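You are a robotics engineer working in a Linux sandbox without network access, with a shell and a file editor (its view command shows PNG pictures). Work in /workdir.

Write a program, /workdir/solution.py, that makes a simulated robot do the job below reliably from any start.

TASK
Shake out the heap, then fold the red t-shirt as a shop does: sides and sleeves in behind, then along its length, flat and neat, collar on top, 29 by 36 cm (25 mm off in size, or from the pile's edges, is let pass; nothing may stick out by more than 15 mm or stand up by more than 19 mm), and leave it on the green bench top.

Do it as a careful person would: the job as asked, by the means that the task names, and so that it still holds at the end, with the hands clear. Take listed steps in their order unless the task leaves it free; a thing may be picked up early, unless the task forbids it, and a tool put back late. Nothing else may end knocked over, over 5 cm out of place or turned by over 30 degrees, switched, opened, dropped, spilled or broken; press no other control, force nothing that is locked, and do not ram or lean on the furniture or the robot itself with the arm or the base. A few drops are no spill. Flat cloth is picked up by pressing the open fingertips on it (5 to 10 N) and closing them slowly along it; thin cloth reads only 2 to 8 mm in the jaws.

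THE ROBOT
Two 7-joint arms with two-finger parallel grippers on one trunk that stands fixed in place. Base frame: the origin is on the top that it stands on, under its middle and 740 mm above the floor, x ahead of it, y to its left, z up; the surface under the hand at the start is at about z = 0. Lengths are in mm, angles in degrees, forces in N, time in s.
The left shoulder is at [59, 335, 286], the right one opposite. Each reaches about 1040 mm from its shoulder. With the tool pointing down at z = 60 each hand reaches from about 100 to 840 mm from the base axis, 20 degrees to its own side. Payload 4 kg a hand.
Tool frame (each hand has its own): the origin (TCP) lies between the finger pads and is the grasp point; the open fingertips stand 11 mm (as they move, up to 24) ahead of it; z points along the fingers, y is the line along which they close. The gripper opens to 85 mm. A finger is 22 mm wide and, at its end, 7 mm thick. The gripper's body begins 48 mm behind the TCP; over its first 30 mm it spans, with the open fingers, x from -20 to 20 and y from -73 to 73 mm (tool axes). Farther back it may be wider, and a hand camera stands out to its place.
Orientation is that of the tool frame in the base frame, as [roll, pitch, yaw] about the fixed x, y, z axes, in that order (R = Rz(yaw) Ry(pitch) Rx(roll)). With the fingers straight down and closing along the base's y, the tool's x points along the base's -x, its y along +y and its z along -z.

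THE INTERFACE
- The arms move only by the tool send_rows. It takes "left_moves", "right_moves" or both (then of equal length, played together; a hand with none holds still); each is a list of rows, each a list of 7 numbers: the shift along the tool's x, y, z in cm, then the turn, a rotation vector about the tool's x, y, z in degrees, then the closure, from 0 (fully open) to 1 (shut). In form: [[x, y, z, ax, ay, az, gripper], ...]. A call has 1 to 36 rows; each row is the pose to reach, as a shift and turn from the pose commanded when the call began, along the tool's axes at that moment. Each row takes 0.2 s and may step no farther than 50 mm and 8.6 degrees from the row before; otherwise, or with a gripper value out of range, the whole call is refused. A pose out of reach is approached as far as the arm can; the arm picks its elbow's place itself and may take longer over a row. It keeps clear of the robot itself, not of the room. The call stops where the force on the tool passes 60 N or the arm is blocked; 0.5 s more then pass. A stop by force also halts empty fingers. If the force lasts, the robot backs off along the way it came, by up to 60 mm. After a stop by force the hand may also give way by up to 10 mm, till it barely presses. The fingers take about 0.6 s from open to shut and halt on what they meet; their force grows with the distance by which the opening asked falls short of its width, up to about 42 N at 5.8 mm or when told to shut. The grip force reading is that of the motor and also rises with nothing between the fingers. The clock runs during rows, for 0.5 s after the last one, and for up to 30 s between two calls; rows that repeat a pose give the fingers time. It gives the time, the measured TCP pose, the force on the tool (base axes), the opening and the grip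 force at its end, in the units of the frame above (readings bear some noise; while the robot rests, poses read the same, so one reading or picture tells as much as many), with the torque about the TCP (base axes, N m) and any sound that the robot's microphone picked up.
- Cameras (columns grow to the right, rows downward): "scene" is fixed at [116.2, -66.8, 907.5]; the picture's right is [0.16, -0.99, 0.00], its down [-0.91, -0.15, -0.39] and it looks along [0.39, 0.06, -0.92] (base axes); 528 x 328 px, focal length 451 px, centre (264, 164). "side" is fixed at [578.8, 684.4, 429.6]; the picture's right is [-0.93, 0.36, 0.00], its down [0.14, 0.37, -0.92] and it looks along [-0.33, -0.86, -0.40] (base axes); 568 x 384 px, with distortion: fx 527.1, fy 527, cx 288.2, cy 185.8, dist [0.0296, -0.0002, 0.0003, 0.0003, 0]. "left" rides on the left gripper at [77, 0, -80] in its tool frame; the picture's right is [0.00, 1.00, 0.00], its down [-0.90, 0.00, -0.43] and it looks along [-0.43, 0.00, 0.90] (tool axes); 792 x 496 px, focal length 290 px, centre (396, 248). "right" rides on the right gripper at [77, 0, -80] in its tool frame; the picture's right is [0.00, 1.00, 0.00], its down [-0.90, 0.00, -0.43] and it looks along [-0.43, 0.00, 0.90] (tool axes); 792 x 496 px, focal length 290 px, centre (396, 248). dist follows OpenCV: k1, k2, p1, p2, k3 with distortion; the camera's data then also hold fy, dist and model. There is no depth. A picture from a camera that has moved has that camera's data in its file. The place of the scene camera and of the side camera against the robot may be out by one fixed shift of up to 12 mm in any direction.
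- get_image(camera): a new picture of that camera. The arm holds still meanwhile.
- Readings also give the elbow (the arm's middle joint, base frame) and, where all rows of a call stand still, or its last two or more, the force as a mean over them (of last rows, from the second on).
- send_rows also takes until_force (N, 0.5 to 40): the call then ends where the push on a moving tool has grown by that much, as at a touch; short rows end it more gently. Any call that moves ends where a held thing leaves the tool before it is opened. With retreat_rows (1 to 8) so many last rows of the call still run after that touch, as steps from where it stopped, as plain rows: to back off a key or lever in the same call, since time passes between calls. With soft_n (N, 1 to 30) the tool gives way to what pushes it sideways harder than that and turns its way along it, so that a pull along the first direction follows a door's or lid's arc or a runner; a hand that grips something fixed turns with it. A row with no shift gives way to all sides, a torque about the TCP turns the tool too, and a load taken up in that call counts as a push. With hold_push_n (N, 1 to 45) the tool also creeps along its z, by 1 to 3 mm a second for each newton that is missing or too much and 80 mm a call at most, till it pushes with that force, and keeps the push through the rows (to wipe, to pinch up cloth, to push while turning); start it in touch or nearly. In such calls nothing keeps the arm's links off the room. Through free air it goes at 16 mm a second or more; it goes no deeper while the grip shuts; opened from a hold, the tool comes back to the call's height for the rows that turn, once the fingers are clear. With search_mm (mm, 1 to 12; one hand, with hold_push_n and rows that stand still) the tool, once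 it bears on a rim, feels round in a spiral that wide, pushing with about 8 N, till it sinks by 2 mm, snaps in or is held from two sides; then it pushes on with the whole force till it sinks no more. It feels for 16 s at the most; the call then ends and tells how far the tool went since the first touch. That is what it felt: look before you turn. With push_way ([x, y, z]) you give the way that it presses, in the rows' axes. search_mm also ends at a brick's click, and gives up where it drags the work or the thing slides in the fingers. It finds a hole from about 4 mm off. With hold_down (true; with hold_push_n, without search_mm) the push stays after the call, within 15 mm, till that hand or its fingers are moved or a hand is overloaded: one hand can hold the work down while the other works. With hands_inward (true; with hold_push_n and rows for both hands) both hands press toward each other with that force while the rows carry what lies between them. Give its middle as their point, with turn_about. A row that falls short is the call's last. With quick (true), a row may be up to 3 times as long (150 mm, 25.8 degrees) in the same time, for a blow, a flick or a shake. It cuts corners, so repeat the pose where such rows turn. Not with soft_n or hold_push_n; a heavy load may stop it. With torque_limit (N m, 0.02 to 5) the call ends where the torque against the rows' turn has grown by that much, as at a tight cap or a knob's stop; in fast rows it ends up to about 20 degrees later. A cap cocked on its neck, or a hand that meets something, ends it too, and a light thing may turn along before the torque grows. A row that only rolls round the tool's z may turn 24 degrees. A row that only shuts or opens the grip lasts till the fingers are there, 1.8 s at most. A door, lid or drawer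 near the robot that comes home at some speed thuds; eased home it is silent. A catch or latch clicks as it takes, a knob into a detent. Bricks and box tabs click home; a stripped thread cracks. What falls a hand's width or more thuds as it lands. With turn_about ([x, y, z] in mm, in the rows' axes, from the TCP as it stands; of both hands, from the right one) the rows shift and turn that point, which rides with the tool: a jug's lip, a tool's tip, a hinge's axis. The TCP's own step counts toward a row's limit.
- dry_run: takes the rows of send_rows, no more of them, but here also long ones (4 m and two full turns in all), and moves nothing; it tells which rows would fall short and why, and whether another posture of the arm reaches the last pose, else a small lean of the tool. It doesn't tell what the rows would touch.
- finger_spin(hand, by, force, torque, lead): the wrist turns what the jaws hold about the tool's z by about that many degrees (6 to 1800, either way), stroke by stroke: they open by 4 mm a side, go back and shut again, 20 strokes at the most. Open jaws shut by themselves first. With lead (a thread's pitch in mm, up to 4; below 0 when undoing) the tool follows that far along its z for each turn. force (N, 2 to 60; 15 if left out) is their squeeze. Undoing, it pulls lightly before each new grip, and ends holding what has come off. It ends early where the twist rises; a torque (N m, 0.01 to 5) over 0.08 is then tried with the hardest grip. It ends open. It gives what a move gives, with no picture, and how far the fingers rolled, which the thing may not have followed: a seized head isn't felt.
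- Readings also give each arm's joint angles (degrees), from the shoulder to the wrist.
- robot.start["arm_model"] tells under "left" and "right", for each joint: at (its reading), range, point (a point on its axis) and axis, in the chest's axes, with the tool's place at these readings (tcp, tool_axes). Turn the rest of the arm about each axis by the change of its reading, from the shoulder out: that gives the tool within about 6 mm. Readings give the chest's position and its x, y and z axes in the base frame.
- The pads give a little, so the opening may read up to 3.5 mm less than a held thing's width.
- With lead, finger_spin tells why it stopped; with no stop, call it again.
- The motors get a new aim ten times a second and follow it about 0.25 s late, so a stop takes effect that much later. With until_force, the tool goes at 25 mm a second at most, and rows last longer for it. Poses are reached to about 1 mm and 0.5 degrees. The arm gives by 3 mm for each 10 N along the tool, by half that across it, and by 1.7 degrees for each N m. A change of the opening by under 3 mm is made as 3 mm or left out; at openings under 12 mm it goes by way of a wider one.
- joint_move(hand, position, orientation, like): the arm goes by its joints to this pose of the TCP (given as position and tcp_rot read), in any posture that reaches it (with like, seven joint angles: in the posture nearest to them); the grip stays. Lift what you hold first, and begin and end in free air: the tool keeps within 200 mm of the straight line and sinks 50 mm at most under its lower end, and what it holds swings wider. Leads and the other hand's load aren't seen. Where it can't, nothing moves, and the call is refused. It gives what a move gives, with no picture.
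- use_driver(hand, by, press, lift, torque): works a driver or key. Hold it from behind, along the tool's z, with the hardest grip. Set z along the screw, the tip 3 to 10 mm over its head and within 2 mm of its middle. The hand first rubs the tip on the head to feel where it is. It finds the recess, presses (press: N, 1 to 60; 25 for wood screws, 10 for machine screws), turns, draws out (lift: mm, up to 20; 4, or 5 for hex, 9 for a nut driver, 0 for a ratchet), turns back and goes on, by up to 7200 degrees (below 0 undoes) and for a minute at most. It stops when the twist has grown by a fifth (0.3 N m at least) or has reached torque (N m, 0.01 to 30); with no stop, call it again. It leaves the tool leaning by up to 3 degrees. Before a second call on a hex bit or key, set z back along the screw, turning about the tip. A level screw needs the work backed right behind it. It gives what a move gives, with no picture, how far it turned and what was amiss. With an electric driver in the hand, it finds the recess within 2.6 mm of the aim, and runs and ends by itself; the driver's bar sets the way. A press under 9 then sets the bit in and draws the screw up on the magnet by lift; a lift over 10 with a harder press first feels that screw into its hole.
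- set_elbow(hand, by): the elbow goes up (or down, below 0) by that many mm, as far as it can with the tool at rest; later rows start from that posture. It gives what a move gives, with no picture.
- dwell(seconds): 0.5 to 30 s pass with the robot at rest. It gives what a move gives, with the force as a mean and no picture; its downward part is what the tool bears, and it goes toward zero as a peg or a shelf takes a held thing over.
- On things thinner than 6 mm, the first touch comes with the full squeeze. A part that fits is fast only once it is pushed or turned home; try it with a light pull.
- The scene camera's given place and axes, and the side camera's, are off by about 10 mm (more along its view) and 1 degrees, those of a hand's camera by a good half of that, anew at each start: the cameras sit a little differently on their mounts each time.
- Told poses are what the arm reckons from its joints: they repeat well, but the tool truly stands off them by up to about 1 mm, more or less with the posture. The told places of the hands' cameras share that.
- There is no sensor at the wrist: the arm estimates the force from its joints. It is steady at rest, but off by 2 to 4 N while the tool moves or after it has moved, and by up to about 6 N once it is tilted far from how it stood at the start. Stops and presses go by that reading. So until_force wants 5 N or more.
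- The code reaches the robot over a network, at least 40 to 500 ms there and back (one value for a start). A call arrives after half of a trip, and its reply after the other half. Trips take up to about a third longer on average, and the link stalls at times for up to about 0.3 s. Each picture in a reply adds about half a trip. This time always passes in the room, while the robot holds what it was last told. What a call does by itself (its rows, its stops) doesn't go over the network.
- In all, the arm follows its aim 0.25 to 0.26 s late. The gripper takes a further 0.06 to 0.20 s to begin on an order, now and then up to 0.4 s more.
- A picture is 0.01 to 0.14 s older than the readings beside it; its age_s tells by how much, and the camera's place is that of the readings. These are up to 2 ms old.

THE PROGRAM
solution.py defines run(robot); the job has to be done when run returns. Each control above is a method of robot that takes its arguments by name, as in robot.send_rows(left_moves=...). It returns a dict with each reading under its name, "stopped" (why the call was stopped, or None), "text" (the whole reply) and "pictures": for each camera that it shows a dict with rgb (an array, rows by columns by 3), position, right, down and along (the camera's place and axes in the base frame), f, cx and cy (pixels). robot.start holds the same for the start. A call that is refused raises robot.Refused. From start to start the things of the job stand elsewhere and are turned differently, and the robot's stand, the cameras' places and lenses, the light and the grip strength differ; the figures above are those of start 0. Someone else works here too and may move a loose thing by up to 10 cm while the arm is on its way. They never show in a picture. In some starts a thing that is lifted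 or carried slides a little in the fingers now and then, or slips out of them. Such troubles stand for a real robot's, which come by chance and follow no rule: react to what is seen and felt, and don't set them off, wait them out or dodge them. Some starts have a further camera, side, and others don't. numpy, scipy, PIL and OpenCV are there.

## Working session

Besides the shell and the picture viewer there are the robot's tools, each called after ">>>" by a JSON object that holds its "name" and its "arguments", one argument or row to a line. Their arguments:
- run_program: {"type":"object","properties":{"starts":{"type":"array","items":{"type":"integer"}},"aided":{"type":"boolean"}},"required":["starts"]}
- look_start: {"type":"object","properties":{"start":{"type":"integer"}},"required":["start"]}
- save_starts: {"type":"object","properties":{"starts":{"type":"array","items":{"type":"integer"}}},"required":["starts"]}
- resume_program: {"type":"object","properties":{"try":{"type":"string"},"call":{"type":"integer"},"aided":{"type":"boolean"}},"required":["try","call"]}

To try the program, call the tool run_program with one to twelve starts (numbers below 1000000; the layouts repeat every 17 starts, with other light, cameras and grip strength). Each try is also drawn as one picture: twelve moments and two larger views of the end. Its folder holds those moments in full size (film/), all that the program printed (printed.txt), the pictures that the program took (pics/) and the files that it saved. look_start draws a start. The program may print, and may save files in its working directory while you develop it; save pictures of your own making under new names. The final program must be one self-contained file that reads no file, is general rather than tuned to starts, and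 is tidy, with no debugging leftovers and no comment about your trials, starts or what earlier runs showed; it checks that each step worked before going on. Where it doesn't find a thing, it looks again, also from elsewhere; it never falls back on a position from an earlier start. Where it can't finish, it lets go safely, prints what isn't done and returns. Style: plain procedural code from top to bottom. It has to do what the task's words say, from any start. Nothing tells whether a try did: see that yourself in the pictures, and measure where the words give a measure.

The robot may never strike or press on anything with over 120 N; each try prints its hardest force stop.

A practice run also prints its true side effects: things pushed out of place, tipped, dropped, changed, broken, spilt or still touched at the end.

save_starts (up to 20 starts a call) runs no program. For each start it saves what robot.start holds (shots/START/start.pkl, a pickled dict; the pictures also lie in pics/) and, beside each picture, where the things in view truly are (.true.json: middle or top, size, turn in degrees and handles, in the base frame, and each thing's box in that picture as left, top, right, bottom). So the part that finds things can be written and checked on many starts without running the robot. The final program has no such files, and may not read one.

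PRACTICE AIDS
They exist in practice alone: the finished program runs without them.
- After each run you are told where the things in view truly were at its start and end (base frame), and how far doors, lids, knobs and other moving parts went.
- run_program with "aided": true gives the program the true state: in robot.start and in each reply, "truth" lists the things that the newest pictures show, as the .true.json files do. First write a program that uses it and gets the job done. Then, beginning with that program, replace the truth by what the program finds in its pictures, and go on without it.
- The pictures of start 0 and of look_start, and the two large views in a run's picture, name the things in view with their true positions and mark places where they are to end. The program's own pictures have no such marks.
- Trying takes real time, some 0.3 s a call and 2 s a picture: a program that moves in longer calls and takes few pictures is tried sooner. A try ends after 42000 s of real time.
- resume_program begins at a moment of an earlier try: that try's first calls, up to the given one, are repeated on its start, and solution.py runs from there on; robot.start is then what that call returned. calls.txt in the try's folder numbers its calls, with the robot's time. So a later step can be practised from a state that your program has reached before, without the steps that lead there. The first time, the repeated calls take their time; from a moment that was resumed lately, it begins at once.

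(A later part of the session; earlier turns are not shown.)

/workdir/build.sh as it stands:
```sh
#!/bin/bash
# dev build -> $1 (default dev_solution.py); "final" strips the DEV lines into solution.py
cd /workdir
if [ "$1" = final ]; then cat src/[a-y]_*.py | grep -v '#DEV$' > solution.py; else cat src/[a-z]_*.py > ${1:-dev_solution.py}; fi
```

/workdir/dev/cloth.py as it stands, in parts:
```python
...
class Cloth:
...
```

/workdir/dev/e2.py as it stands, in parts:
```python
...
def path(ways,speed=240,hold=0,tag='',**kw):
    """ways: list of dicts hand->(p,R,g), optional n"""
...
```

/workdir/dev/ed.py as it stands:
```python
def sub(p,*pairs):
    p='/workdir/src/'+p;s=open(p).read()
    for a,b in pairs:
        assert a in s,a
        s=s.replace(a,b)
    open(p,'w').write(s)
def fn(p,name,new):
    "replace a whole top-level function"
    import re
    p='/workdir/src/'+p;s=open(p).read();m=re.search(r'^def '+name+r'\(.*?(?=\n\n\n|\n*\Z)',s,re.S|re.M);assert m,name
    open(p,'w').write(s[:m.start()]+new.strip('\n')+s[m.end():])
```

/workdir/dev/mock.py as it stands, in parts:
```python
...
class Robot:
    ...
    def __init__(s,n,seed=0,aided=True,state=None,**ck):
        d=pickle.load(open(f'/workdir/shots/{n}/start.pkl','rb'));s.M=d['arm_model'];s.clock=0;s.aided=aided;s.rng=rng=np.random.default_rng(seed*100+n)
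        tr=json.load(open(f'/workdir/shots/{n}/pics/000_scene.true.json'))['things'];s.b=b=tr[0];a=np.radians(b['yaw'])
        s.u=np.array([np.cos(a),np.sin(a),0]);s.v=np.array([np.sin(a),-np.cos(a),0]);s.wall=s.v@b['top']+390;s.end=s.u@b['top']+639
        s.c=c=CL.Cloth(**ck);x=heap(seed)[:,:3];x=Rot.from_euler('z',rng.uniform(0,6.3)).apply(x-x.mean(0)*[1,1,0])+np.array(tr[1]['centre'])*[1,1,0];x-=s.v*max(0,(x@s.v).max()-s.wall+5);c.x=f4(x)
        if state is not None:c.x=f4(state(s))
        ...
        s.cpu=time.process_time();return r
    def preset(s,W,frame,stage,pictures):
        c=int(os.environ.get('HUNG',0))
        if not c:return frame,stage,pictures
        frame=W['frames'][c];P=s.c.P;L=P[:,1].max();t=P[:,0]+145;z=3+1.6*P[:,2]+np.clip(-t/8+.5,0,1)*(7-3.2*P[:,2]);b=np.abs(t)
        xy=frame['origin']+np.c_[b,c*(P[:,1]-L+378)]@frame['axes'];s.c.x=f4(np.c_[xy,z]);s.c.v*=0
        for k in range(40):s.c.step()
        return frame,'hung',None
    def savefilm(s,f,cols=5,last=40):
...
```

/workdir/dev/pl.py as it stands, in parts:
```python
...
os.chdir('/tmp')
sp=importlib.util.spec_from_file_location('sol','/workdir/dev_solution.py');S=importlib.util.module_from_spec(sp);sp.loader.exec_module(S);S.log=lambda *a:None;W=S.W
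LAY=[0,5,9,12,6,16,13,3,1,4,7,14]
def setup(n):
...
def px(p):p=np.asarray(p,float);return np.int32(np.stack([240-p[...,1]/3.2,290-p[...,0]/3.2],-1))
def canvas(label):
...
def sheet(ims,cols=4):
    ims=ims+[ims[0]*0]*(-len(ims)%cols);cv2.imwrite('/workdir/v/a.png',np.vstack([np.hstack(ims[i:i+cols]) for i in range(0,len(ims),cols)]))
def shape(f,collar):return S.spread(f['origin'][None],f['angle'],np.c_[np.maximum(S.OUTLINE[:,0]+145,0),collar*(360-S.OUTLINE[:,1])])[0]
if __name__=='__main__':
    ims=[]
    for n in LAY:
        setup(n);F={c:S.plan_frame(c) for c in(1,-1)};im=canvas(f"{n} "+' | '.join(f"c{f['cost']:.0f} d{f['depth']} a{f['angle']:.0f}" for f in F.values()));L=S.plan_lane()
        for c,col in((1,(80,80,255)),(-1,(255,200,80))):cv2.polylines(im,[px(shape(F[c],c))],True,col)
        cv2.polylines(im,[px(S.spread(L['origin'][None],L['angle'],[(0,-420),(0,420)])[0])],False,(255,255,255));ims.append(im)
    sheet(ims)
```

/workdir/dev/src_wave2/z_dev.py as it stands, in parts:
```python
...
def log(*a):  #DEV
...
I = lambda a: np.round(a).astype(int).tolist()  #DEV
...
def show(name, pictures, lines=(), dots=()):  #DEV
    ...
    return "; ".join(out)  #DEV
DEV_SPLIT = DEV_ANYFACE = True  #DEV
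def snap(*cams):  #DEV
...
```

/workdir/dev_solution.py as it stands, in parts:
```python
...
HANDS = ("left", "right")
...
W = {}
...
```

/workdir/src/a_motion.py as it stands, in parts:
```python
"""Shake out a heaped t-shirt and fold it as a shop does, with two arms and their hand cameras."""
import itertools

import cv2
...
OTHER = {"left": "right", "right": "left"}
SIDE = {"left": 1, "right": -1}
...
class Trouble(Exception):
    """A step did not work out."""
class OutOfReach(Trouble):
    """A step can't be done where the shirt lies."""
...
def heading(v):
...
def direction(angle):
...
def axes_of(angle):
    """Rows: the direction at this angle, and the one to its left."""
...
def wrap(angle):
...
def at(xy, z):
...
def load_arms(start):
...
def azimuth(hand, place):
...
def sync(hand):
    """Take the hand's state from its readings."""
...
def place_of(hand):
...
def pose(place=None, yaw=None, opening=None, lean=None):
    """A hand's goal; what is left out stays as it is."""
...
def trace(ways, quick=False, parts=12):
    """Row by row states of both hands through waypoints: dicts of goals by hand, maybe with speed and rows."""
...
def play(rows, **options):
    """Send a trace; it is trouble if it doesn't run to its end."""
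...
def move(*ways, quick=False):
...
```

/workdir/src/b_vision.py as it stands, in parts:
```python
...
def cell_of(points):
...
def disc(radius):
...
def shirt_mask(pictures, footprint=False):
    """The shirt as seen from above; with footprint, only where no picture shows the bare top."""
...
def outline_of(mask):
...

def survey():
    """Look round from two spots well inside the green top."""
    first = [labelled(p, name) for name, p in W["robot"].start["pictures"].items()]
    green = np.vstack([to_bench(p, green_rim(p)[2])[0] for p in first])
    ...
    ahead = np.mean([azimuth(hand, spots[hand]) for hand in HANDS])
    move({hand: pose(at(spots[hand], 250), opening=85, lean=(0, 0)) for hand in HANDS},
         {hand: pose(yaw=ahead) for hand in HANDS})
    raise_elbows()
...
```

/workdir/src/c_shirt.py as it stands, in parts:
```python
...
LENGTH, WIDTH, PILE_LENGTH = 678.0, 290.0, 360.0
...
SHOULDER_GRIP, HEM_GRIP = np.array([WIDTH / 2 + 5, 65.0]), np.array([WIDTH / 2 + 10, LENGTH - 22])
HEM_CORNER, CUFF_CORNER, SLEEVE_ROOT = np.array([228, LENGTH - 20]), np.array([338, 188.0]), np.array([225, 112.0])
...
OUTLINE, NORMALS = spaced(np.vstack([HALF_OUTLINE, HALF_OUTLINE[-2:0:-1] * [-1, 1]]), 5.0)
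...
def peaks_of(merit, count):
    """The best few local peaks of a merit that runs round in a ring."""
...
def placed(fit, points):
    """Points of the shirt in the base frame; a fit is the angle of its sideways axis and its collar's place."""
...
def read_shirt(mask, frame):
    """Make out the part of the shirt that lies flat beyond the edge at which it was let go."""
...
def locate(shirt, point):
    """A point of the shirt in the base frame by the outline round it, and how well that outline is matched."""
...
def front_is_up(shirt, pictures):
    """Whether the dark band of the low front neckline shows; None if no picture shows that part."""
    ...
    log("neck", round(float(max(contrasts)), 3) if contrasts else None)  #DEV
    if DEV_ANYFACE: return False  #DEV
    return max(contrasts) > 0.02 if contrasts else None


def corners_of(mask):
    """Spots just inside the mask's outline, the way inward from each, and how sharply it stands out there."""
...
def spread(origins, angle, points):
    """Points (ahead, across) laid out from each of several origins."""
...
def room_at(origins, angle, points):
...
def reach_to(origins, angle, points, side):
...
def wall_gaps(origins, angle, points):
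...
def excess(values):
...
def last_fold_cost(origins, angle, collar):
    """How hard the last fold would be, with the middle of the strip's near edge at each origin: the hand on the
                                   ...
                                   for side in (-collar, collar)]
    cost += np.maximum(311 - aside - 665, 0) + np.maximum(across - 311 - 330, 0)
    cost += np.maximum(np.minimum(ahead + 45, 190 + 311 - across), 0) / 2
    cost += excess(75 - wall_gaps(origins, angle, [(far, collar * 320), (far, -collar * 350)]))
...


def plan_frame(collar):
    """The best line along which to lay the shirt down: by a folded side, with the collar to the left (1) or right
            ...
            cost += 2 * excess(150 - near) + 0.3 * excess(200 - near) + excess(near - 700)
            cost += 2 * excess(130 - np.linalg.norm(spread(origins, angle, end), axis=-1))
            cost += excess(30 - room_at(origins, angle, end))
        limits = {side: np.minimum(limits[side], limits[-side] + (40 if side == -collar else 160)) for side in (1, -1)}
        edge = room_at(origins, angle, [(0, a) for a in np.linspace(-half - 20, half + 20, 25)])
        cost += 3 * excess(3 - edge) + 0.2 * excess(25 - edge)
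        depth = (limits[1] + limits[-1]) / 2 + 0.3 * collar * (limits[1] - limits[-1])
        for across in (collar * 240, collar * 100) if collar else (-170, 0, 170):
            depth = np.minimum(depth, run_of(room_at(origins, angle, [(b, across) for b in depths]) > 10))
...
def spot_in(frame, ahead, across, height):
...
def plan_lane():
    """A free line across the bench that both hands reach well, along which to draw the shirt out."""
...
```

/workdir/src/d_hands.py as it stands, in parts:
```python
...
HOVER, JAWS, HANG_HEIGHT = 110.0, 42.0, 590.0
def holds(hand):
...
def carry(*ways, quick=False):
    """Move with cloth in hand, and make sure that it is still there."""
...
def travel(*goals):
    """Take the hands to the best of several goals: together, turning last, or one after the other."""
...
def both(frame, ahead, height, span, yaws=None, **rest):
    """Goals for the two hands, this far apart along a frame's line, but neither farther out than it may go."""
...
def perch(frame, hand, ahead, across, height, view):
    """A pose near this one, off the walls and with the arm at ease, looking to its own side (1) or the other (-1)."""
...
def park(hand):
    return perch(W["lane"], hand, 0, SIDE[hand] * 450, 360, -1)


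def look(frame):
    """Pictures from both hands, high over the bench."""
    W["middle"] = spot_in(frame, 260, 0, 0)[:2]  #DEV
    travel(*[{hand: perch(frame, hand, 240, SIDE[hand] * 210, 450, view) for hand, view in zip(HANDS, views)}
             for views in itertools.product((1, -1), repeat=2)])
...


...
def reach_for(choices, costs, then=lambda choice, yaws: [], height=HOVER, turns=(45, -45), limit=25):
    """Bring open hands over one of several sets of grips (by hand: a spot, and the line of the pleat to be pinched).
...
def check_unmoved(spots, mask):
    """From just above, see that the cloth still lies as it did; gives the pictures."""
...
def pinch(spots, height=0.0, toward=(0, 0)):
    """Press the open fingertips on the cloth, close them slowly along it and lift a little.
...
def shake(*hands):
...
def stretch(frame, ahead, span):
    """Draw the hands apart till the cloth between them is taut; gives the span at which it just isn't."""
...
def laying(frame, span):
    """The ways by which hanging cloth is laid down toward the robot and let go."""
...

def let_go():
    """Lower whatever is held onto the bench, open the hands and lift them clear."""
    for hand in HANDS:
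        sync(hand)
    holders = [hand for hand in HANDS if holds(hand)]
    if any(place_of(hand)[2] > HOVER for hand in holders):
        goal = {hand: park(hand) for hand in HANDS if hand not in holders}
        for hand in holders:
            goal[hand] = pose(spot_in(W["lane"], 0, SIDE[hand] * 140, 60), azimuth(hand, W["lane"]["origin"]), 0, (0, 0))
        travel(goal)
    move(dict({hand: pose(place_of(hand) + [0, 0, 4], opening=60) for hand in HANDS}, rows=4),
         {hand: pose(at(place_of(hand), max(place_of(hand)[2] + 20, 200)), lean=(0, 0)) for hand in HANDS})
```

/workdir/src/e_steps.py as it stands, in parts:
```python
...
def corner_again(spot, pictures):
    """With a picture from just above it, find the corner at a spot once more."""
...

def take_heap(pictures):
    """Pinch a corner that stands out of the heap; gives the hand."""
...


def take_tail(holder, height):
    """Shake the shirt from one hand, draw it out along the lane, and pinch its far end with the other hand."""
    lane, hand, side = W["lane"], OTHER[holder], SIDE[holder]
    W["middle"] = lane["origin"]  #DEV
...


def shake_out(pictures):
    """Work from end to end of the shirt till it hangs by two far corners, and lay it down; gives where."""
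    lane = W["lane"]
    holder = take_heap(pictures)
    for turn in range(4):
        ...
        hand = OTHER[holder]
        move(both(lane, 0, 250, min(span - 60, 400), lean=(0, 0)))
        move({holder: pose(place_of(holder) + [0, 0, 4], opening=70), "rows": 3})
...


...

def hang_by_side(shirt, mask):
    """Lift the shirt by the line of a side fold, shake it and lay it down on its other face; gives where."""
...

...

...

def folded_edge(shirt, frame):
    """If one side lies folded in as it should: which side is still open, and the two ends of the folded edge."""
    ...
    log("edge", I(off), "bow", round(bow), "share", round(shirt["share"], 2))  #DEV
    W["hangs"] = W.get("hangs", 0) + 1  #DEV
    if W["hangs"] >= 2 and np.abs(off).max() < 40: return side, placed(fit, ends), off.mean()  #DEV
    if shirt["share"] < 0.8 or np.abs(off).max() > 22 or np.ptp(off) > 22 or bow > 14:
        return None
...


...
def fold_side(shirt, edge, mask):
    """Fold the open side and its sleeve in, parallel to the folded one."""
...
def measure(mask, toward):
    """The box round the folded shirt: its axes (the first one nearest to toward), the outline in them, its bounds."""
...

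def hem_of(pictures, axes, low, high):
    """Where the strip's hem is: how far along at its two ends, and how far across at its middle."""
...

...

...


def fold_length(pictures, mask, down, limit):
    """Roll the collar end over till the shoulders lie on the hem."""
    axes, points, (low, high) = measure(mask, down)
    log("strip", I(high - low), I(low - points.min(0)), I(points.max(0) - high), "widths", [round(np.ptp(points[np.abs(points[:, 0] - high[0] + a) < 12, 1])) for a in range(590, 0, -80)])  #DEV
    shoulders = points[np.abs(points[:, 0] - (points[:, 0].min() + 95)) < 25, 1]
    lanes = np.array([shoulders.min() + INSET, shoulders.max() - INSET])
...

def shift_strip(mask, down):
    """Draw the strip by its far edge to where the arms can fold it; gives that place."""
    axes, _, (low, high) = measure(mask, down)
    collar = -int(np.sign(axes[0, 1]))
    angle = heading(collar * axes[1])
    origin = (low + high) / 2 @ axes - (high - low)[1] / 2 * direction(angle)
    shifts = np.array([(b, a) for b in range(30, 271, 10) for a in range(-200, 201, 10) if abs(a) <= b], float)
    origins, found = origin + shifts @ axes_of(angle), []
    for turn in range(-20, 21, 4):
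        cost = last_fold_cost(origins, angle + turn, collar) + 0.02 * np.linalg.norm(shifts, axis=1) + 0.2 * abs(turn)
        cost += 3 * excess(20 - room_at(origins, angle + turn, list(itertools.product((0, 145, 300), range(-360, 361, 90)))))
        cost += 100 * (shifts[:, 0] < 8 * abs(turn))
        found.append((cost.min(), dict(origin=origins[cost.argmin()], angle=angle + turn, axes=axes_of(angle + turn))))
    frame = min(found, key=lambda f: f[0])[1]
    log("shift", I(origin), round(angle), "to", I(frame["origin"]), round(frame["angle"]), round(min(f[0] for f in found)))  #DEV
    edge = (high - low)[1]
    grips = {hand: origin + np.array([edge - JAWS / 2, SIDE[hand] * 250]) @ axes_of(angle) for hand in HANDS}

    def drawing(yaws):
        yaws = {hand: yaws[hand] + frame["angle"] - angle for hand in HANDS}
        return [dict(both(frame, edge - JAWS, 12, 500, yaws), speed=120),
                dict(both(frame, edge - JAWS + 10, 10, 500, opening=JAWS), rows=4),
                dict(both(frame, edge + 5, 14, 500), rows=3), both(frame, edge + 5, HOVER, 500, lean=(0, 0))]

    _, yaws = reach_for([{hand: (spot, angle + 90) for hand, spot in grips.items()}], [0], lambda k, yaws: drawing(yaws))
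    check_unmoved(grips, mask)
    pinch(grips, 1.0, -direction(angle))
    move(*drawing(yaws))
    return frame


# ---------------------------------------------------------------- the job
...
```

```bash
cd /workdir; python3 - <<'E'
import sys;sys.path.insert(0,'/workdir/dev')
from ed import *
sub('c_shirt.py',('np.maximum(np.minimum(ahead + 45, 190 + 311 - across), 0) / 2','np.maximum(np.minimum(ahead + 160, 455 - across), 0)'),('- 985)','- 1015)'),('across - 311 - 330','across - 311 - 370'))
E
./build.sh; cd dev; OMP_NUM_THREADS=1 python3 x7.py | cut -c1-700; python3 - <<'E'
import re
s=open('/workdir/dev/pl.py').read();s=s[:s.index('def shape')]+'''def shape(f,collar):
    if not collar:return S.spread(f['origin'][None],f['angle'],[(0,-395),(0,395),(460,170),(460,-170)])[0]
    return S.spread(f['origin'][None],f['angle'],np.c_[np.clip(S.OUTLINE[:,0]+145,0,f['extent']),collar*(360-S.OUTLINE[:,1])])[0]
def job(n):
    import time;setup(n);t=time.time();F={c:S.plan_frame(c) for c in(1,-1,0)};t=time.time()-t;im=canvas(f"{n}");L=S.plan_lane()
    for i,(c,col) in enumerate(((1,(80,80,255)),(-1,(255,200,80)),(0,(80,255,255)))):
        f=F[c];cv2.polylines(im,[px(shape(f,c))],True,col);cv2.putText(im,f"c{f['cost']:.0f} e{f['extent']:.0f} a{f['angle']:.0f} lim {f['limits']['left']} {f['limits']['right']} F3 {S.last_fold_cost(f['origin'][None],f['angle'],c or 1)[0]:.0f} o {f['origin']}",(30,14+14*i),0,.45,col)
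    cv2.polylines(im,[px(S.spread(L['origin'][None],L['angle'],[(0,-420),(0,420)])[0])],False,(255,255,255));return im[:330],t
if __name__=='__main__':
    import multiprocessing as mp
    with mp.Pool(2) as p:R=p.map(job,LAY)
    sheet([r[0] for r in R],3);print(R[0][1])
'''
open('/workdir/dev/pl.py','w').write(s)
E
OMP_NUM_THREADS=1 python3 pl.py
```

```text
[[255  25   4   1   1]
 [ 17  16   6   6   3]
 [ 27  19  22   8  15]
 [ 16  12   8  14  61]
 [  6  14  11   9 124]]
missed bad [[24, 418, -38, 19, 6], [32, 410, -33, 18, 8], [265, 55, 11, 31, 0], [241, 184, 9, 29, 4], [83, 336, -44, 19, 6], [250, 48, 11, 39, 8], [204, 18, 1, 24, 10], [212, 246, 3, 18, 4], [204, -13, 1, 32, 9], [228, -34, 2, 16, 8], [231, -16, 3, 22, 0], [82, 277, -22, 14, 10]]
missed good [[202, 148, -21, 4, 58], [240, 153, -25, 4, 55], [177, 376, -20, 4, 34], [88, 177, -25, 4, 49], [175, 124, -12, 0, 45], [266, 315, -6, 0, 60], [228, 171, -28, 4, 60], [276, 302, -4, 0, 59], [139, 228, -38, 4, 42], [251, 299, -4, 3, 45], [201, 347, -16, 0, 26], [254, 322, -8, 0, 53], [92, 161, -17, 0, 29], [173, 233, -40, 2, 42], [71, 221, -26, 4, 29], [106, 174, -25, 2, 53], [205, 102, -3, 0, 27], [188, 86, -6, 0, 58], [125, 187, -29, 2, 53], [286, 243, -42, 0, 36], [179, 263, -46, 3, 57], [276, 233, -42, 4, 58], [187, 205, -33, 1, 46], [174, 195, -30, 0, 36], [204, 237, -40, 0, 35], [153, 170, -23, 0, 38], [234, 205, -35, 1, 50], [218, 116, -15, 3, 55], [211, 150, -20, 0, 38], [
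8.947267055511475
```

View /workdir/v/a.png

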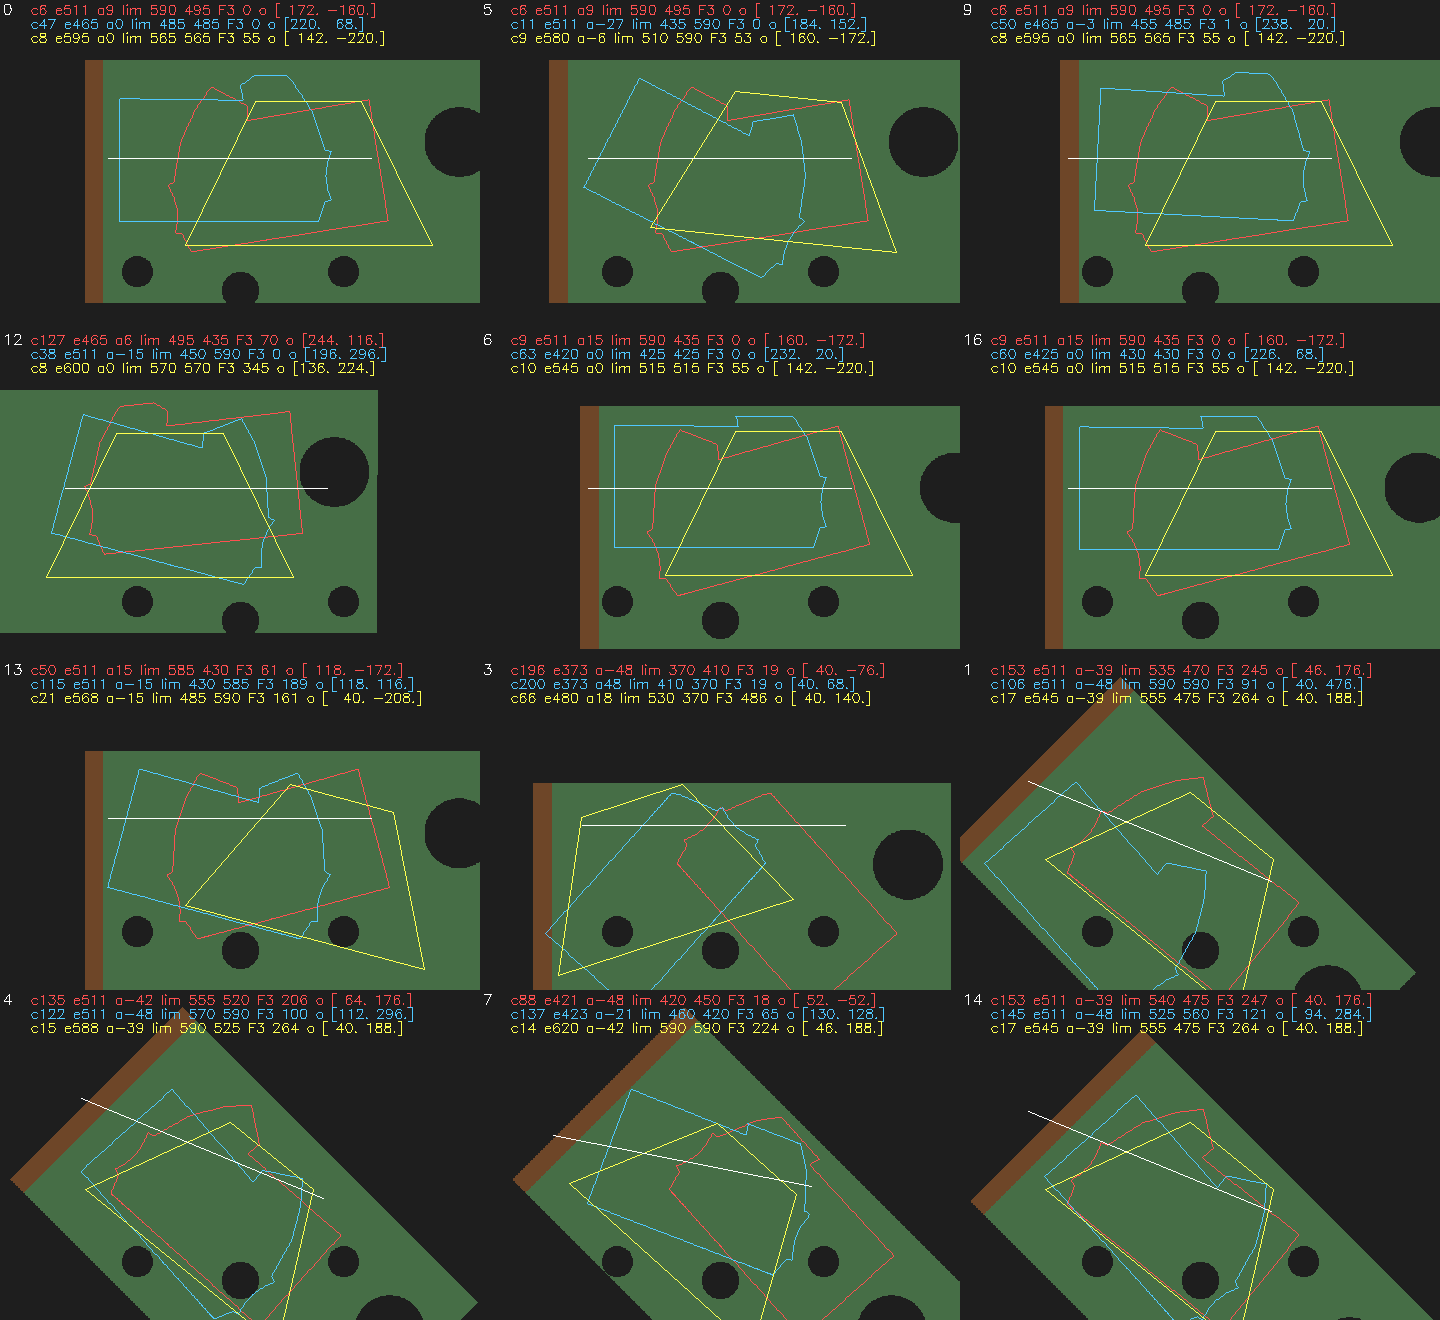

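```bash
cd /workdir; python3 - <<'E'
import sys;sys.path.insert(0,'/workdir/dev')
from ed import *
sub('c_shirt.py',('''        cost += 3 * excess(3 - edge) + 0.2 * excess(25 - edge)
''','''        cost += 3 * excess(3 - edge) + 0.2 * excess(25 - edge)
        cost += 1000 * (room_at(origins, angle, list(itertools.product(range(40, 241, 50), range(-275, 276, 50)))) < 0).any(1)
'''),('''            cost += 2 * excess(130 - np.linalg.norm(spread(origins, angle, end), axis=-1))
''','''            arm = np.linspace(spread(origins, angle, end)[:, 0], W["shoulder"][HANDS[(1 - side) // 2]], 12, axis=1)
            cost += 2 * excess(np.linspace(130, 100, 12) - np.linalg.norm(arm, axis=-1))
            cost += 2 * excess(170 - reach_to(origins, angle, end, -side))
'''))
E
./build.sh; cd dev; OMP_NUM_THREADS=1 python3 pl.py
```

```text
10.20809531211853
```

View /workdir/v/a.png

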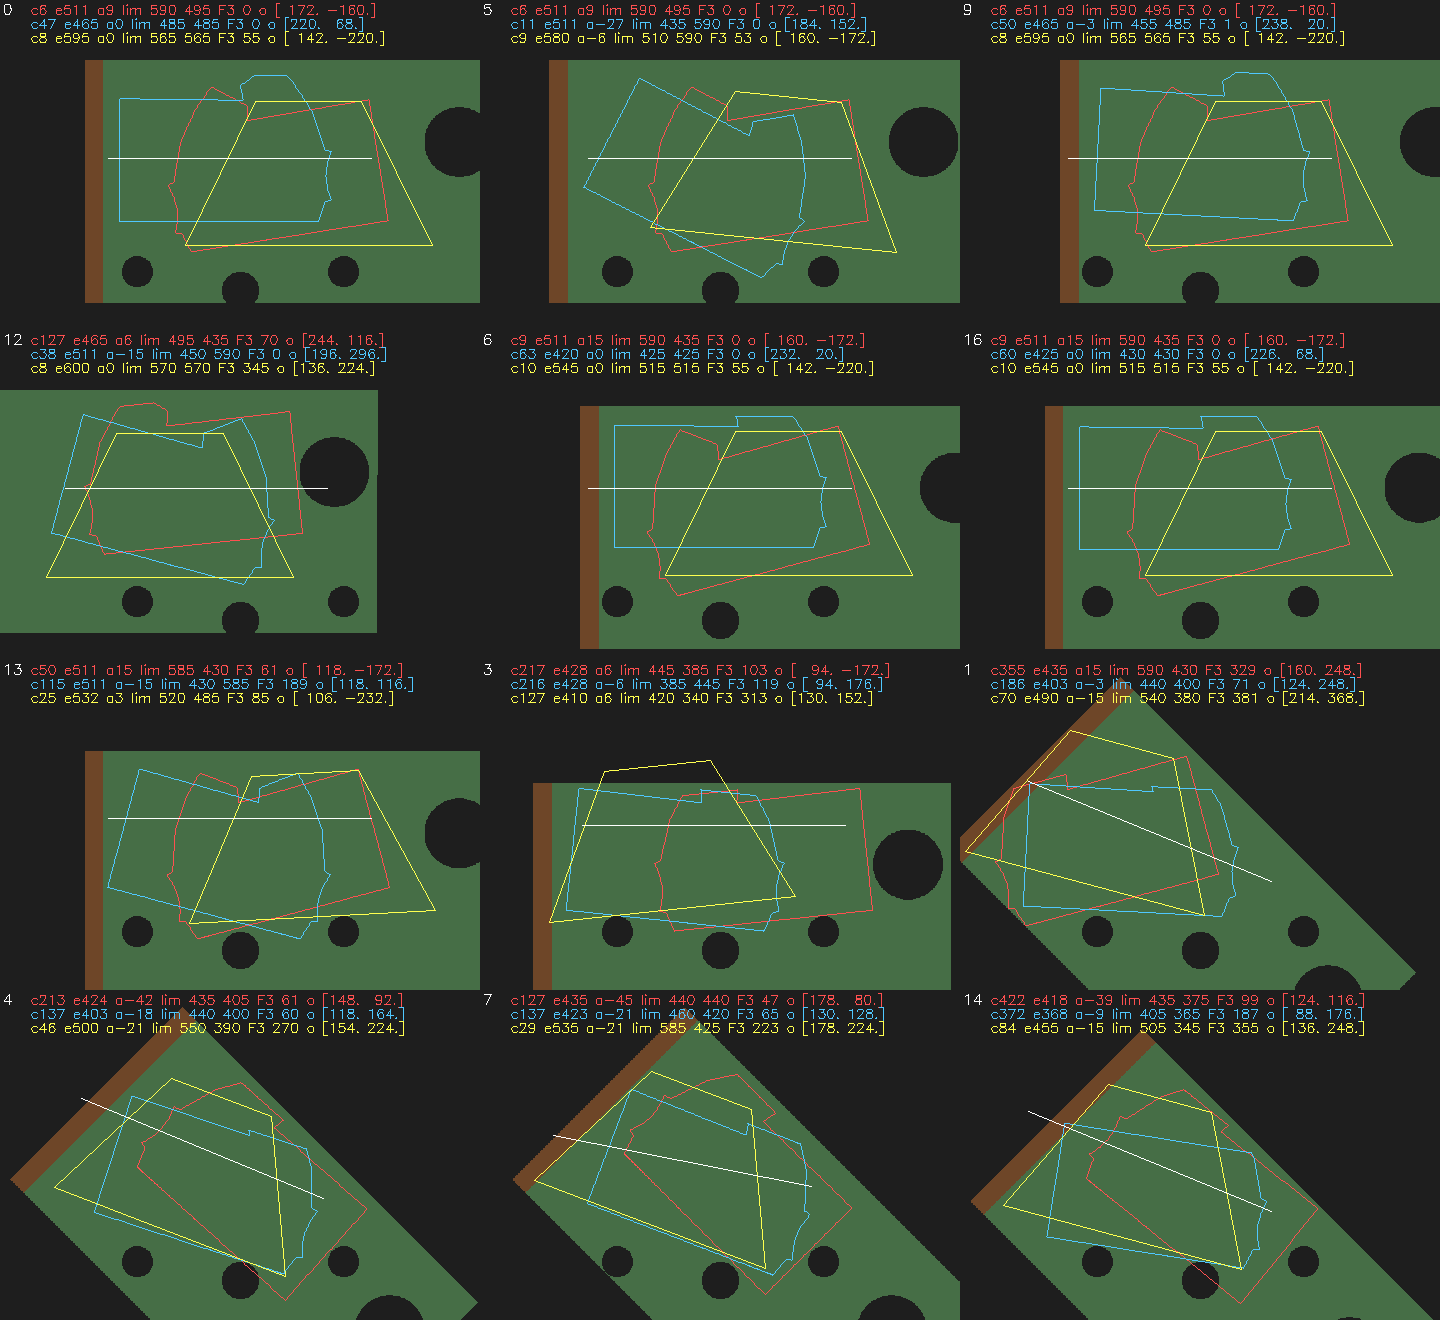

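```bash
cd /workdir; cat > /tmp/e1.py <<'E'
import sys;sys.path.insert(0,'/workdir/dev')
from ed import *
fn('c_shirt.py','plan_lane','''
def plan_lane(holder):
    """A free line across the bench, along which this hand can draw the shirt out for the other one to take its end."""
    origins = np.array(list(itertools.product(range(200, 620, 20), range(-400, 480, 20))), float)
    side, found = SIDE[holder], []
    line = np.array([(0, side * a) for a in range(-315, 421, 105)])
    for angle in W["bench"]["angle"] * np.array([0, 0.25, 0.5, 0.75, 1]):
        room = room_at(origins, angle, line)
        cost = np.maximum(190 - room, 0).mean(1) + excess(50 - room) + 0.05 * np.abs(origins[:, 1])
        cost += 2 * excess(110 - wall_gaps(origins, angle, line))
        cost += 0.5 * excess(np.abs(reach_to(origins, angle, line[1:], side) - 500) - 150)
        cost += 0.5 * excess(np.abs(reach_to(origins, angle, line[:4], -side) - 480) - 150)
        found.append((cost.min(), dict(origin=origins[cost.argmin()], angle=angle, axes=axes_of(angle))))
    log("lane", [(round(c), I(f["origin"])) for c, f in found])  #DEV
    return min(found, key=lambda f: f[0])[1]
''')
sub('d_hands.py',('perch(W["lane"], hand, 0,','perch(W["lanes"][OTHER[hand]], hand, 0,'),
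('def look(frame):','def look(frame, aside=0):'),('240, SIDE[hand] * 210, 450','240, aside + SIDE[hand] * 210, 450'))
fn('d_hands.py','let_go','''
def let_go():
    """Lower whatever is held onto the bench, open the hands and lift them clear."""
    for hand in HANDS:
        sync(hand)
    holders = [hand for hand in HANDS if holds(hand)]
    if any(place_of(hand)[2] > 150 for hand in holders):
        lane = W["lanes"][holders[0]]
        goal = {hand: park(hand) for hand in HANDS}
        for hand in holders:
            spot = spot_in(lane, 0, SIDE[hand] * 140, 80)
            goal[hand] = pose(spot, azimuth(hand, spot), 0, (0, 0))
        with contextlib.suppress(Trouble):
            travel({hand: pose(at(goal[hand], max(goal[hand][2], 420)), lean=(0, 0)) for hand in HANDS})
            travel(goal)
    ways = [dict({hand: pose(place_of(hand) + [0, 0, 4], opening=50) for hand in HANDS}, rows=4),
            {hand: pose(at(place_of(hand), max(place_of(hand)[2] + 20, 200)), lean=(0, 0)) for hand in HANDS}]
    with contextlib.suppress(Trouble):
        play(trace(ways, parts=96))
''')
sub('a_motion.py',('import itertools\n','import contextlib\nimport itertools\n'))
sub('b_vision.py',('''def survey():
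    """Look round from two spots well inside the green top."""
''','''def survey():
    """Look round from two spots well inside the green top; gives the pictures."""
'''),('''    move({hand: pose(at(spots[hand], 250), opening=85, lean=(0, 0)) for hand in HANDS},
''','''    move({hand: pose(at(spots[hand], 250), opening=85, lean=(0, 0)) for hand in HANDS},
'''))
fn('e_steps.py','take_heap','''
def take_heap(pictures, wanted):
    """Pinch a corner that stands out of the heap, if any is wanted for a hand then that one; gives the hand."""
    mask = shirt_mask(pictures, footprint=True)
    if mask is None:
        raise Trouble("the shirt is not in view")
    spots, inward, sharpness = corners_of(mask)
    merit = sharpness - np.maximum(70 - W["room"][cell_of(spots)], 0) / 100
    options = list(itertools.product(peaks_of(merit, 4), HANDS))
    if wanted:
        options = [((np.linalg.norm(spots - spot, axis=1) - 150 * merit).argmin(), hand) for hand, spot in wanted.items()]
    costs = [0.1 * abs(np.linalg.norm(spots[k] - W["shoulder"][hand]) - 450) - 100 * merit[k] for k, hand in options]
    hand = options[np.argmin(costs)][1]
    choices = [{hand: (spots[k], inward[k])} for k, taker in options if taker == hand]
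    costs = [cost for cost, (_, taker) in zip(costs, options) if taker == hand]
    travel({hand: pose(at(place_of(hand), 330), lean=(0, 0)), OTHER[hand]: park(OTHER[hand])})
    k, _ = reach_for(choices, costs, height=190, turns=(90,))
    spot = choices[k][hand][0]
    pinch({hand: corner_again(spot, pictures + check_unmoved({hand: spot}, mask))}, 1.0 if wanted else 3.0)
    return hand
''')
sub('e_steps.py',('lane, hand, side = W["lane"], OTHER','lane, hand, side = W["lanes"][holder], OTHER'),
('def shake_out(pictures):','def shake_out(pictures, wanted=None):'),('''    lane = W["lane"]
    holder = take_heap(pictures)''','''    holder = take_heap(pictures, wanted)'''),('move(both(lane, 0, 250, min(span - 60, 400), lean=(0, 0)))','move(both(W["lanes"][holder], 0, 250, min(span - 60, 400), lean=(0, 0)))'))
fn('e_steps.py','hang_by_side','''
def open_side(shirt, mask):
    """The side by which the shirt is best lifted: the grips at its top and hem, where the collar will then lie, and
    whether the grips are on the line of the fold."""
    spots, _, sharpness = corners_of(mask)
    inner = cv2.erode(mask, disc(8))

    def corner_near(point):
        return spots[np.argmin(np.linalg.norm(spots - placed(shirt["fit"], point), axis=1) - 150 * sharpness)]

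    options = []
    for side in (1, -1):
        (top, top_seen), (hem, hem_seen) = [locate(shirt, p * [side, 1]) for p in (SHOULDER_GRIP, HEM_GRIP)]
        top_seen, hem_seen = top_seen * inner[cell_of(top)], hem_seen * inner[cell_of(hem)]
        cuff = corner_near(CUFF_CORNER * [side, 1])
        top = top if top_seen > 0.5 else cuff
        hem = hem if hem_seen > 0.5 else corner_near(HEM_CORNER * [side, 1])
        turn = wrap(W["frames"][-side]["angle"] + 90 - heading((hem - top) * side))
        log("side", side, round(top_seen, 2), round(hem_seen, 2), "turn", round(turn))  #DEV
        if np.linalg.norm(top - hem) > 300 and abs(turn) < 125:
            options.append(dict(top=top, hem=hem, cuff=cuff, collar=-side, merit=top_seen + hem_seen - abs(turn) / 150,
                                exact=min(top_seen, hem_seen) > 0.5 and shirt["share"] > 0.75))
    if not options:
        raise OutOfReach("no side of the shirt lies open")
    return max(options, key=lambda option: option["merit"])


def hang_by_side(side, mask):
    """Lift the shirt by one side, shake it and lay it down on its other face, with that side folded in; gives where."""
    frame, grips = W["frames"][side["collar"]], dict(zip(HANDS[::side["collar"]], (side["top"], side["hem"])))
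    span, line = np.linalg.norm(grips["left"] - grips["right"]), heading(grips["left"] - grips["right"])
    ahead, turn = frame["hang"], wrap(frame["angle"] + 90 - line)

    def lifting(yaws):
        return [both(frame, ahead, HANG_HEIGHT, span - 40, {hand: yaws[hand] + turn for hand in HANDS}, lean=(0, 0)),
                both(frame, ahead, HANG_HEIGHT, span - 10)]

    show("hang", W["pictures"], [outline_of(mask), placed(W["shirt"]["fit"], OUTLINE)], grips.values())  #DEV
    _, yaws = reach_for([{hand: (spot, line) for hand, spot in grips.items()}], [0],
                        lambda k, yaws: lifting(yaws) + laying(frame, span), turns=(45, -45, 90))
    check_unmoved(grips, mask)
    pinch(grips)
    carry(*lifting(yaws))
    shake(*HANDS)
    span = span + 8 if side["exact"] else stretch(frame, ahead, span - 10)
    move(*laying(frame, span))
    return frame
''')
sub('e_steps.py',('''    W["hangs"] = W.get("hangs", 0) + 1  #DEV
    if W["hangs"] >= 2 and np.abs(off).max() < 40: return side, placed(fit, ends), off.mean()  #DEV
''',''),('def folded_edge(shirt, frame):','def folded_edge(shirt, frame, leeway):'),
('np.abs(off).max() > 22 or np.ptp(off) > 22 or bow > 14','max(np.abs(off).max(), np.ptp(off), 1.5 * bow) > 22 + leeway'),
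('''    log("strip", I(high - low), I(low - points.min(0)), I(points.max(0) - high), "widths", [round(np.ptp(points[np.abs(points[:, 0] - high[0] + a) < 12, 1])) for a in range(590, 0, -80)])  #DEV
''',''),
('def fold_length(pictures, mask, down, limit):','def fold_length(pictures, mask, down, limit):'),
('''def hem_of(''','''def is_neat(mask, down, length, leeway):
    """Whether the folded shirt has about this length and the right width, with nothing sticking out at its sides."""
    _, points, (low, high) = measure(mask, down)
    size, out = (np.ptp(points[:, 0]), high[1] - low[1]), max(low[1] - points[:, 1].min(), points[:, 1].max() - high[1])
    log("strip" if length > 500 else "pile", I(size), I(low - points.min(0)), I(points.max(0) - high), "widths", [round(np.ptp(np.r_[0, np.diff(points[np.abs(points[:, 0] - high[0] + a) < 12, 1]).cumsum()])) for a in range(int(high[0] - low[0]) - 70, 0, -70)])  #DEV
    return abs(size[0] - length) < 24 + leeway and abs(size[1] - WIDTH) < 22 + leeway and out < 14 + leeway


def hem_of('''))
fn('e_steps.py','shift_strip','''
def shift_strip(mask, down):
    """Draw the strip by its far edge to where the arms can fold it; gives that place."""
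    axes, _, (low, high) = measure(mask, down)
    collar, width = -int(np.sign(axes[0, 1])), high[1] - low[1]
    angle = heading(collar * axes[1])
    origin = [high[0] - 318, (low + high)[1] / 2] @ axes - width / 2 * direction(angle)
    shifts = np.array([(b, a) for b in range(20, 201, 10) for a in range(-150, 151, 10) if abs(a) <= b], float)
    origins, found = origin + shifts @ axes_of(angle), []
    for turn in range(-20, 21, 2):
        cost = last_fold_cost(origins, angle + turn, collar) + 0.08 * np.linalg.norm(shifts, axis=1) + 0.3 * abs(turn)
        cost += 3 * excess(10 - room_at(origins, angle + turn, list(itertools.product((0, WIDTH), range(-330, 331, 60)))))
        cost += 100 * (shifts[:, 0] < 5 * abs(turn))
        found.append((cost.min(), dict(origin=origins[cost.argmin()], angle=angle + turn, axes=axes_of(angle + turn))))
    frame = min(found, key=lambda f: f[0])[1]
    log("shift", I(origin), round(angle), "to", I(frame["origin"]), round(frame["angle"]), round(min(f[0] for f in found)))  #DEV
    span, held = 560, width - JAWS
    grips = {hand: origin + np.array([width - JAWS / 2, SIDE[hand] * span / 2]) @ axes_of(angle) for hand in HANDS}

    def drawing(yaws):
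        yaws = {hand: yaws[hand] + frame["angle"] - angle for hand in HANDS}
        return [dict(both(frame, held, 12, span, yaws, lean=(0, 0)), speed=100),
                dict(both(frame, held + 10, 10, span, opening=JAWS), rows=4),
                dict(both(frame, held + 35, 14, span), rows=3), both(frame, held + 30, HOVER, span)]

    _, yaws = reach_for([{hand: (spot, angle + 90) for hand, spot in grips.items()}], [0], lambda k, yaws: drawing(yaws))
    check_unmoved(grips, mask)
    pinch(grips, 1.0, -direction(angle))
    move(*drawing(yaws))
    return frame
''')
fn('e_steps.py','run','''
def find_shirt(pictures, frame):
    """The shirt's mask and the pictures that show it, from farther to either side if need be."""
    for aside in (300, -300, None):
        mask = shirt_mask(pictures)
        if mask is not None:
            return mask, pictures
        if aside:
            pictures = look(frame, aside)
    raise Trouble("the shirt is not in view")


def back_is_up(shirt, pictures, frame):
    front = front_is_up(shirt, pictures)
    if front is None:
        front = front_is_up(shirt, look(frame, (shirt["fit"][1:] - frame["origin"]) @ frame["axes"][1] / 2))
    return front is not None and not front


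def fold_shirt(pictures):
    """Look, and take the step that the shirt's state calls for, till it is folded; gives what is still amiss."""
    frame, down, folds, shifts, stuck, amiss = W["frames"][0], None, None, 0, 0, "the shirt is not shaken out"
    if hasattr(type(W["robot"]), "preset") and (preset := W["robot"].preset(W)): frame, folds, pictures = preset  #DEV
    for step in range(60):
        # The first rounds are begun anew if they turn out untidy; the last one is carried through.
        late = W["reply"]["clock"] > 600
        leeway = 25 if late else 0
        try:
            if W["reply"]["clock"] > DEV_CLOCK and not folds: break  #DEV
            W["middle"] = spot_in(frame, 260, 0, 0)[:2]  #DEV
            mask, pictures = find_shirt(pictures or look(frame), frame)
            W["pictures"] = pictures; snap("side", "scene") if folds is not None else None; log("=====", folds, W["reply"]["clock"]); show(f"folds {folds}", pictures, [outline_of(mask)]) if folds != 0 else None  #DEV
            if folds == 2 and is_neat(shirt_mask(pictures, footprint=True), down, PILE_LENGTH, 0):
                return None
            if folds == 2 and DEV_ONCE: return "dev"  #DEV
            if W["reply"]["clock"] > 1000 or late and folds == 2 and np.ptp(outline_of(mask) @ down) < 450:
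                break
            if folds and shifts < 3 and is_neat(mask, down, LENGTH, 8 + leeway + 30 * DEV_ONCE):
                try:
                    folds, amiss = 2, "the folded shirt is not as neat as asked"
                    fold_length(pictures, mask, down, 25 if shifts else 12)
                except OutOfReach:
                    folds, shifts, amiss = 1, shifts + 1, "the shirt is not folded along its length"
                    frame = shift_strip(mask, down)
                    down = frame["axes"][1] * np.sign(frame["axes"][1] @ down)
            else:
                shirt = read_shirt(mask, frame) if folds is not None and "extent" in frame and stuck < 2 else None
                W["shirt"] = shirt  #DEV
                if shirt: front_is_up(shirt, pictures)  #DEV
                folds, shifts, amiss = 0, 0, "the shirt is not folded"
                edge = shirt and not stuck and folded_edge(shirt, frame, leeway / 2)
                if edge and back_is_up(shirt, pictures, frame):
                    folds, down = 1, direction(shirt["fit"][0] + 90)
                    fold_side(shirt, edge, mask)
                elif shirt:
                    side = open_side(shirt, mask)
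                    collar, hands = side["collar"], HANDS[::side["collar"]]
                    if W["frames"][collar]["cost"] > W["frames"][-collar]["cost"] + (100 if late else 25):
                        frame = shake_out(pictures, {hands[1]: side["cuff"], hands[0]: side["hem"]})
                    else:
                        frame = hang_by_side(side, mask)
                else:
                    show("no fit", pictures, [outline_of(mask)])  #DEV
                    frame = shake_out(pictures)
            stuck = 0
        except (Trouble, W["robot"].Refused) as trouble:
            log("TROUBLE", trouble)  #DEV
            stuck += 1 if isinstance(trouble, OutOfReach) else 0.5
            let_go()
            if stuck > 5:
                return f"{amiss} ({trouble})"
        pictures = None
    return amiss


def run(robot):
    W.clear()
    W.update(robot=robot, reply=robot.start, cast={}, fix={})
    load_arms(robot.start)
    try:
        pictures = survey()
        W["lanes"] = {hand: plan_lane(hand) for hand in HANDS}
        W["frames"] = {collar: plan_frame(collar) for collar in (1, -1, 0)}
        amiss = fold_shirt(pictures)
    except (Trouble, robot.Refused) as trouble:
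        amiss = f"the shirt is not folded ({trouble})"
    print(f"Not done: {amiss}." if amiss else "The shirt is shaken out and folded.")
''')
sub('e_steps.py',('not stuck and folded_edge','stuck < 1 and folded_edge'))
sub('c_shirt.py',('    if DEV_ANYFACE: return False  #DEV\n',''))
sub('z_dev.py',('DEV_SPLIT = DEV_ANYFACE = True','DEV_SPLIT, DEV_ONCE, DEV_CLOCK = True, True, 330'))
s=open('/workdir/dev/mock.py').read()
s=s.replace("def preset(s,W,frame,stage,pictures):","def preset(s,W):").replace("if not c:return frame,stage,pictures","if not c:return None\n        if c==2:c=min((1,-1),key=lambda c:W['frames'][c]['cost'])").replace("return frame,'hung',None","return frame,0,None")
s=s.replace("s.c=c=CL.Cloth(**ck)","s.c=c=CL.Cloth(**(ck or dict(bend=.0005,comp=.006,h=2.6,muc=.5,mut=.6)))")
s=s.replace(";b=np.abs(t)\n",";b=np.abs(t);E=frame['extent']\n        if E<500:z=np.where(t>2*E-520,z+6*np.clip((E-t)/8+.5,0,1),z);z=np.where(t>E,3-1.6*P[:,2],z);b=np.where(t>E,2*E-b,b)\n")
open('/workdir/dev/mock.py','w').write(s)
E
python3 /tmp/e1.py; grep -n "def __init__" -A3 dev/cloth.py | cut -c1-200; HUNG=2 N=14 dev/m2.sh "0 1" "6 1" 2>&1 | tail -50
```

```text
194:    def __init__(s,S=SHAPE,bend=0.0035,h=2.6,muc=.4,mut=.6,comp=.15,drag=.0015,damp=.6,res=24):
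195-        s.S=S;s.P,s.T,s.side=mesh(S,res);P=s.P;s.n=n=len(P);s.par=(h,muc,mut,comp,drag,damp);s.h=h
196-        E={}
197-        for k,t in enumerate(s.T):
######## 0 1
frame 1 {'cost': 6, 'origin': [172, -160], 'angle': 9, 'extent': 511} [585, 495]
frame -1 {'cost': 47, 'origin': [220, 68], 'angle': 0, 'extent': 465} [485, 485]
frame 0 {'cost': 9, 'origin': [208, -160], 'angle': 0, 'extent': 530} [500, 500]
===== 0 25.7
fit [(1467, np.float64(1.0), [189, 255, 237]), (784, np.float64(0.69), [341, 199, -425]), (340, np.float64(0.46), [126, 511, -6])]
edge [11, 6] bow 10 share 1.0
===== 1 44.2
strip [663, 269] [7, 4] [3, 5] widths [238, 255, 259, 261, 268, 270, 279, 268, 252]
===== 2 66.8
pile [311, 293] [2, 3] [6, 3] widths [292, 298, 292, 280]
Not done: dev.
clock 67 awake 21 compute 14.2 real 45
######## 6 1
frame 1 {'cost': 9, 'origin': [160, -172], 'angle': 15, 'extent': 511} [590, 435]
frame -1 {'cost': 66, 'origin': [226, -16], 'angle': 0, 'extent': 425} [430, 430]
frame 0 {'cost': 10, 'origin': [142, -220], 'angle': 0, 'extent': 545} [515, 515]
===== 0 25.9
fit [(1422, np.float64(0.98), [195, 200, 232]), (802, np.float64(0.7), [347, 213, -432]), (302, np.float64(0.44), [131, 482, 16])]
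edge [9, 15] bow 10 share 0.98
===== 1 42.6
strip [655, 300] [17, 6] [10, 3] widths [307, 302, 303, 298, 291, 283, 274, 259]
===== 2 64.7
pile [337, 319] [2, 3] [14, 5] widths [316, 319, 321, 310]
Not done: dev.
clock 65 awake 25 compute 13.2 real 52
```

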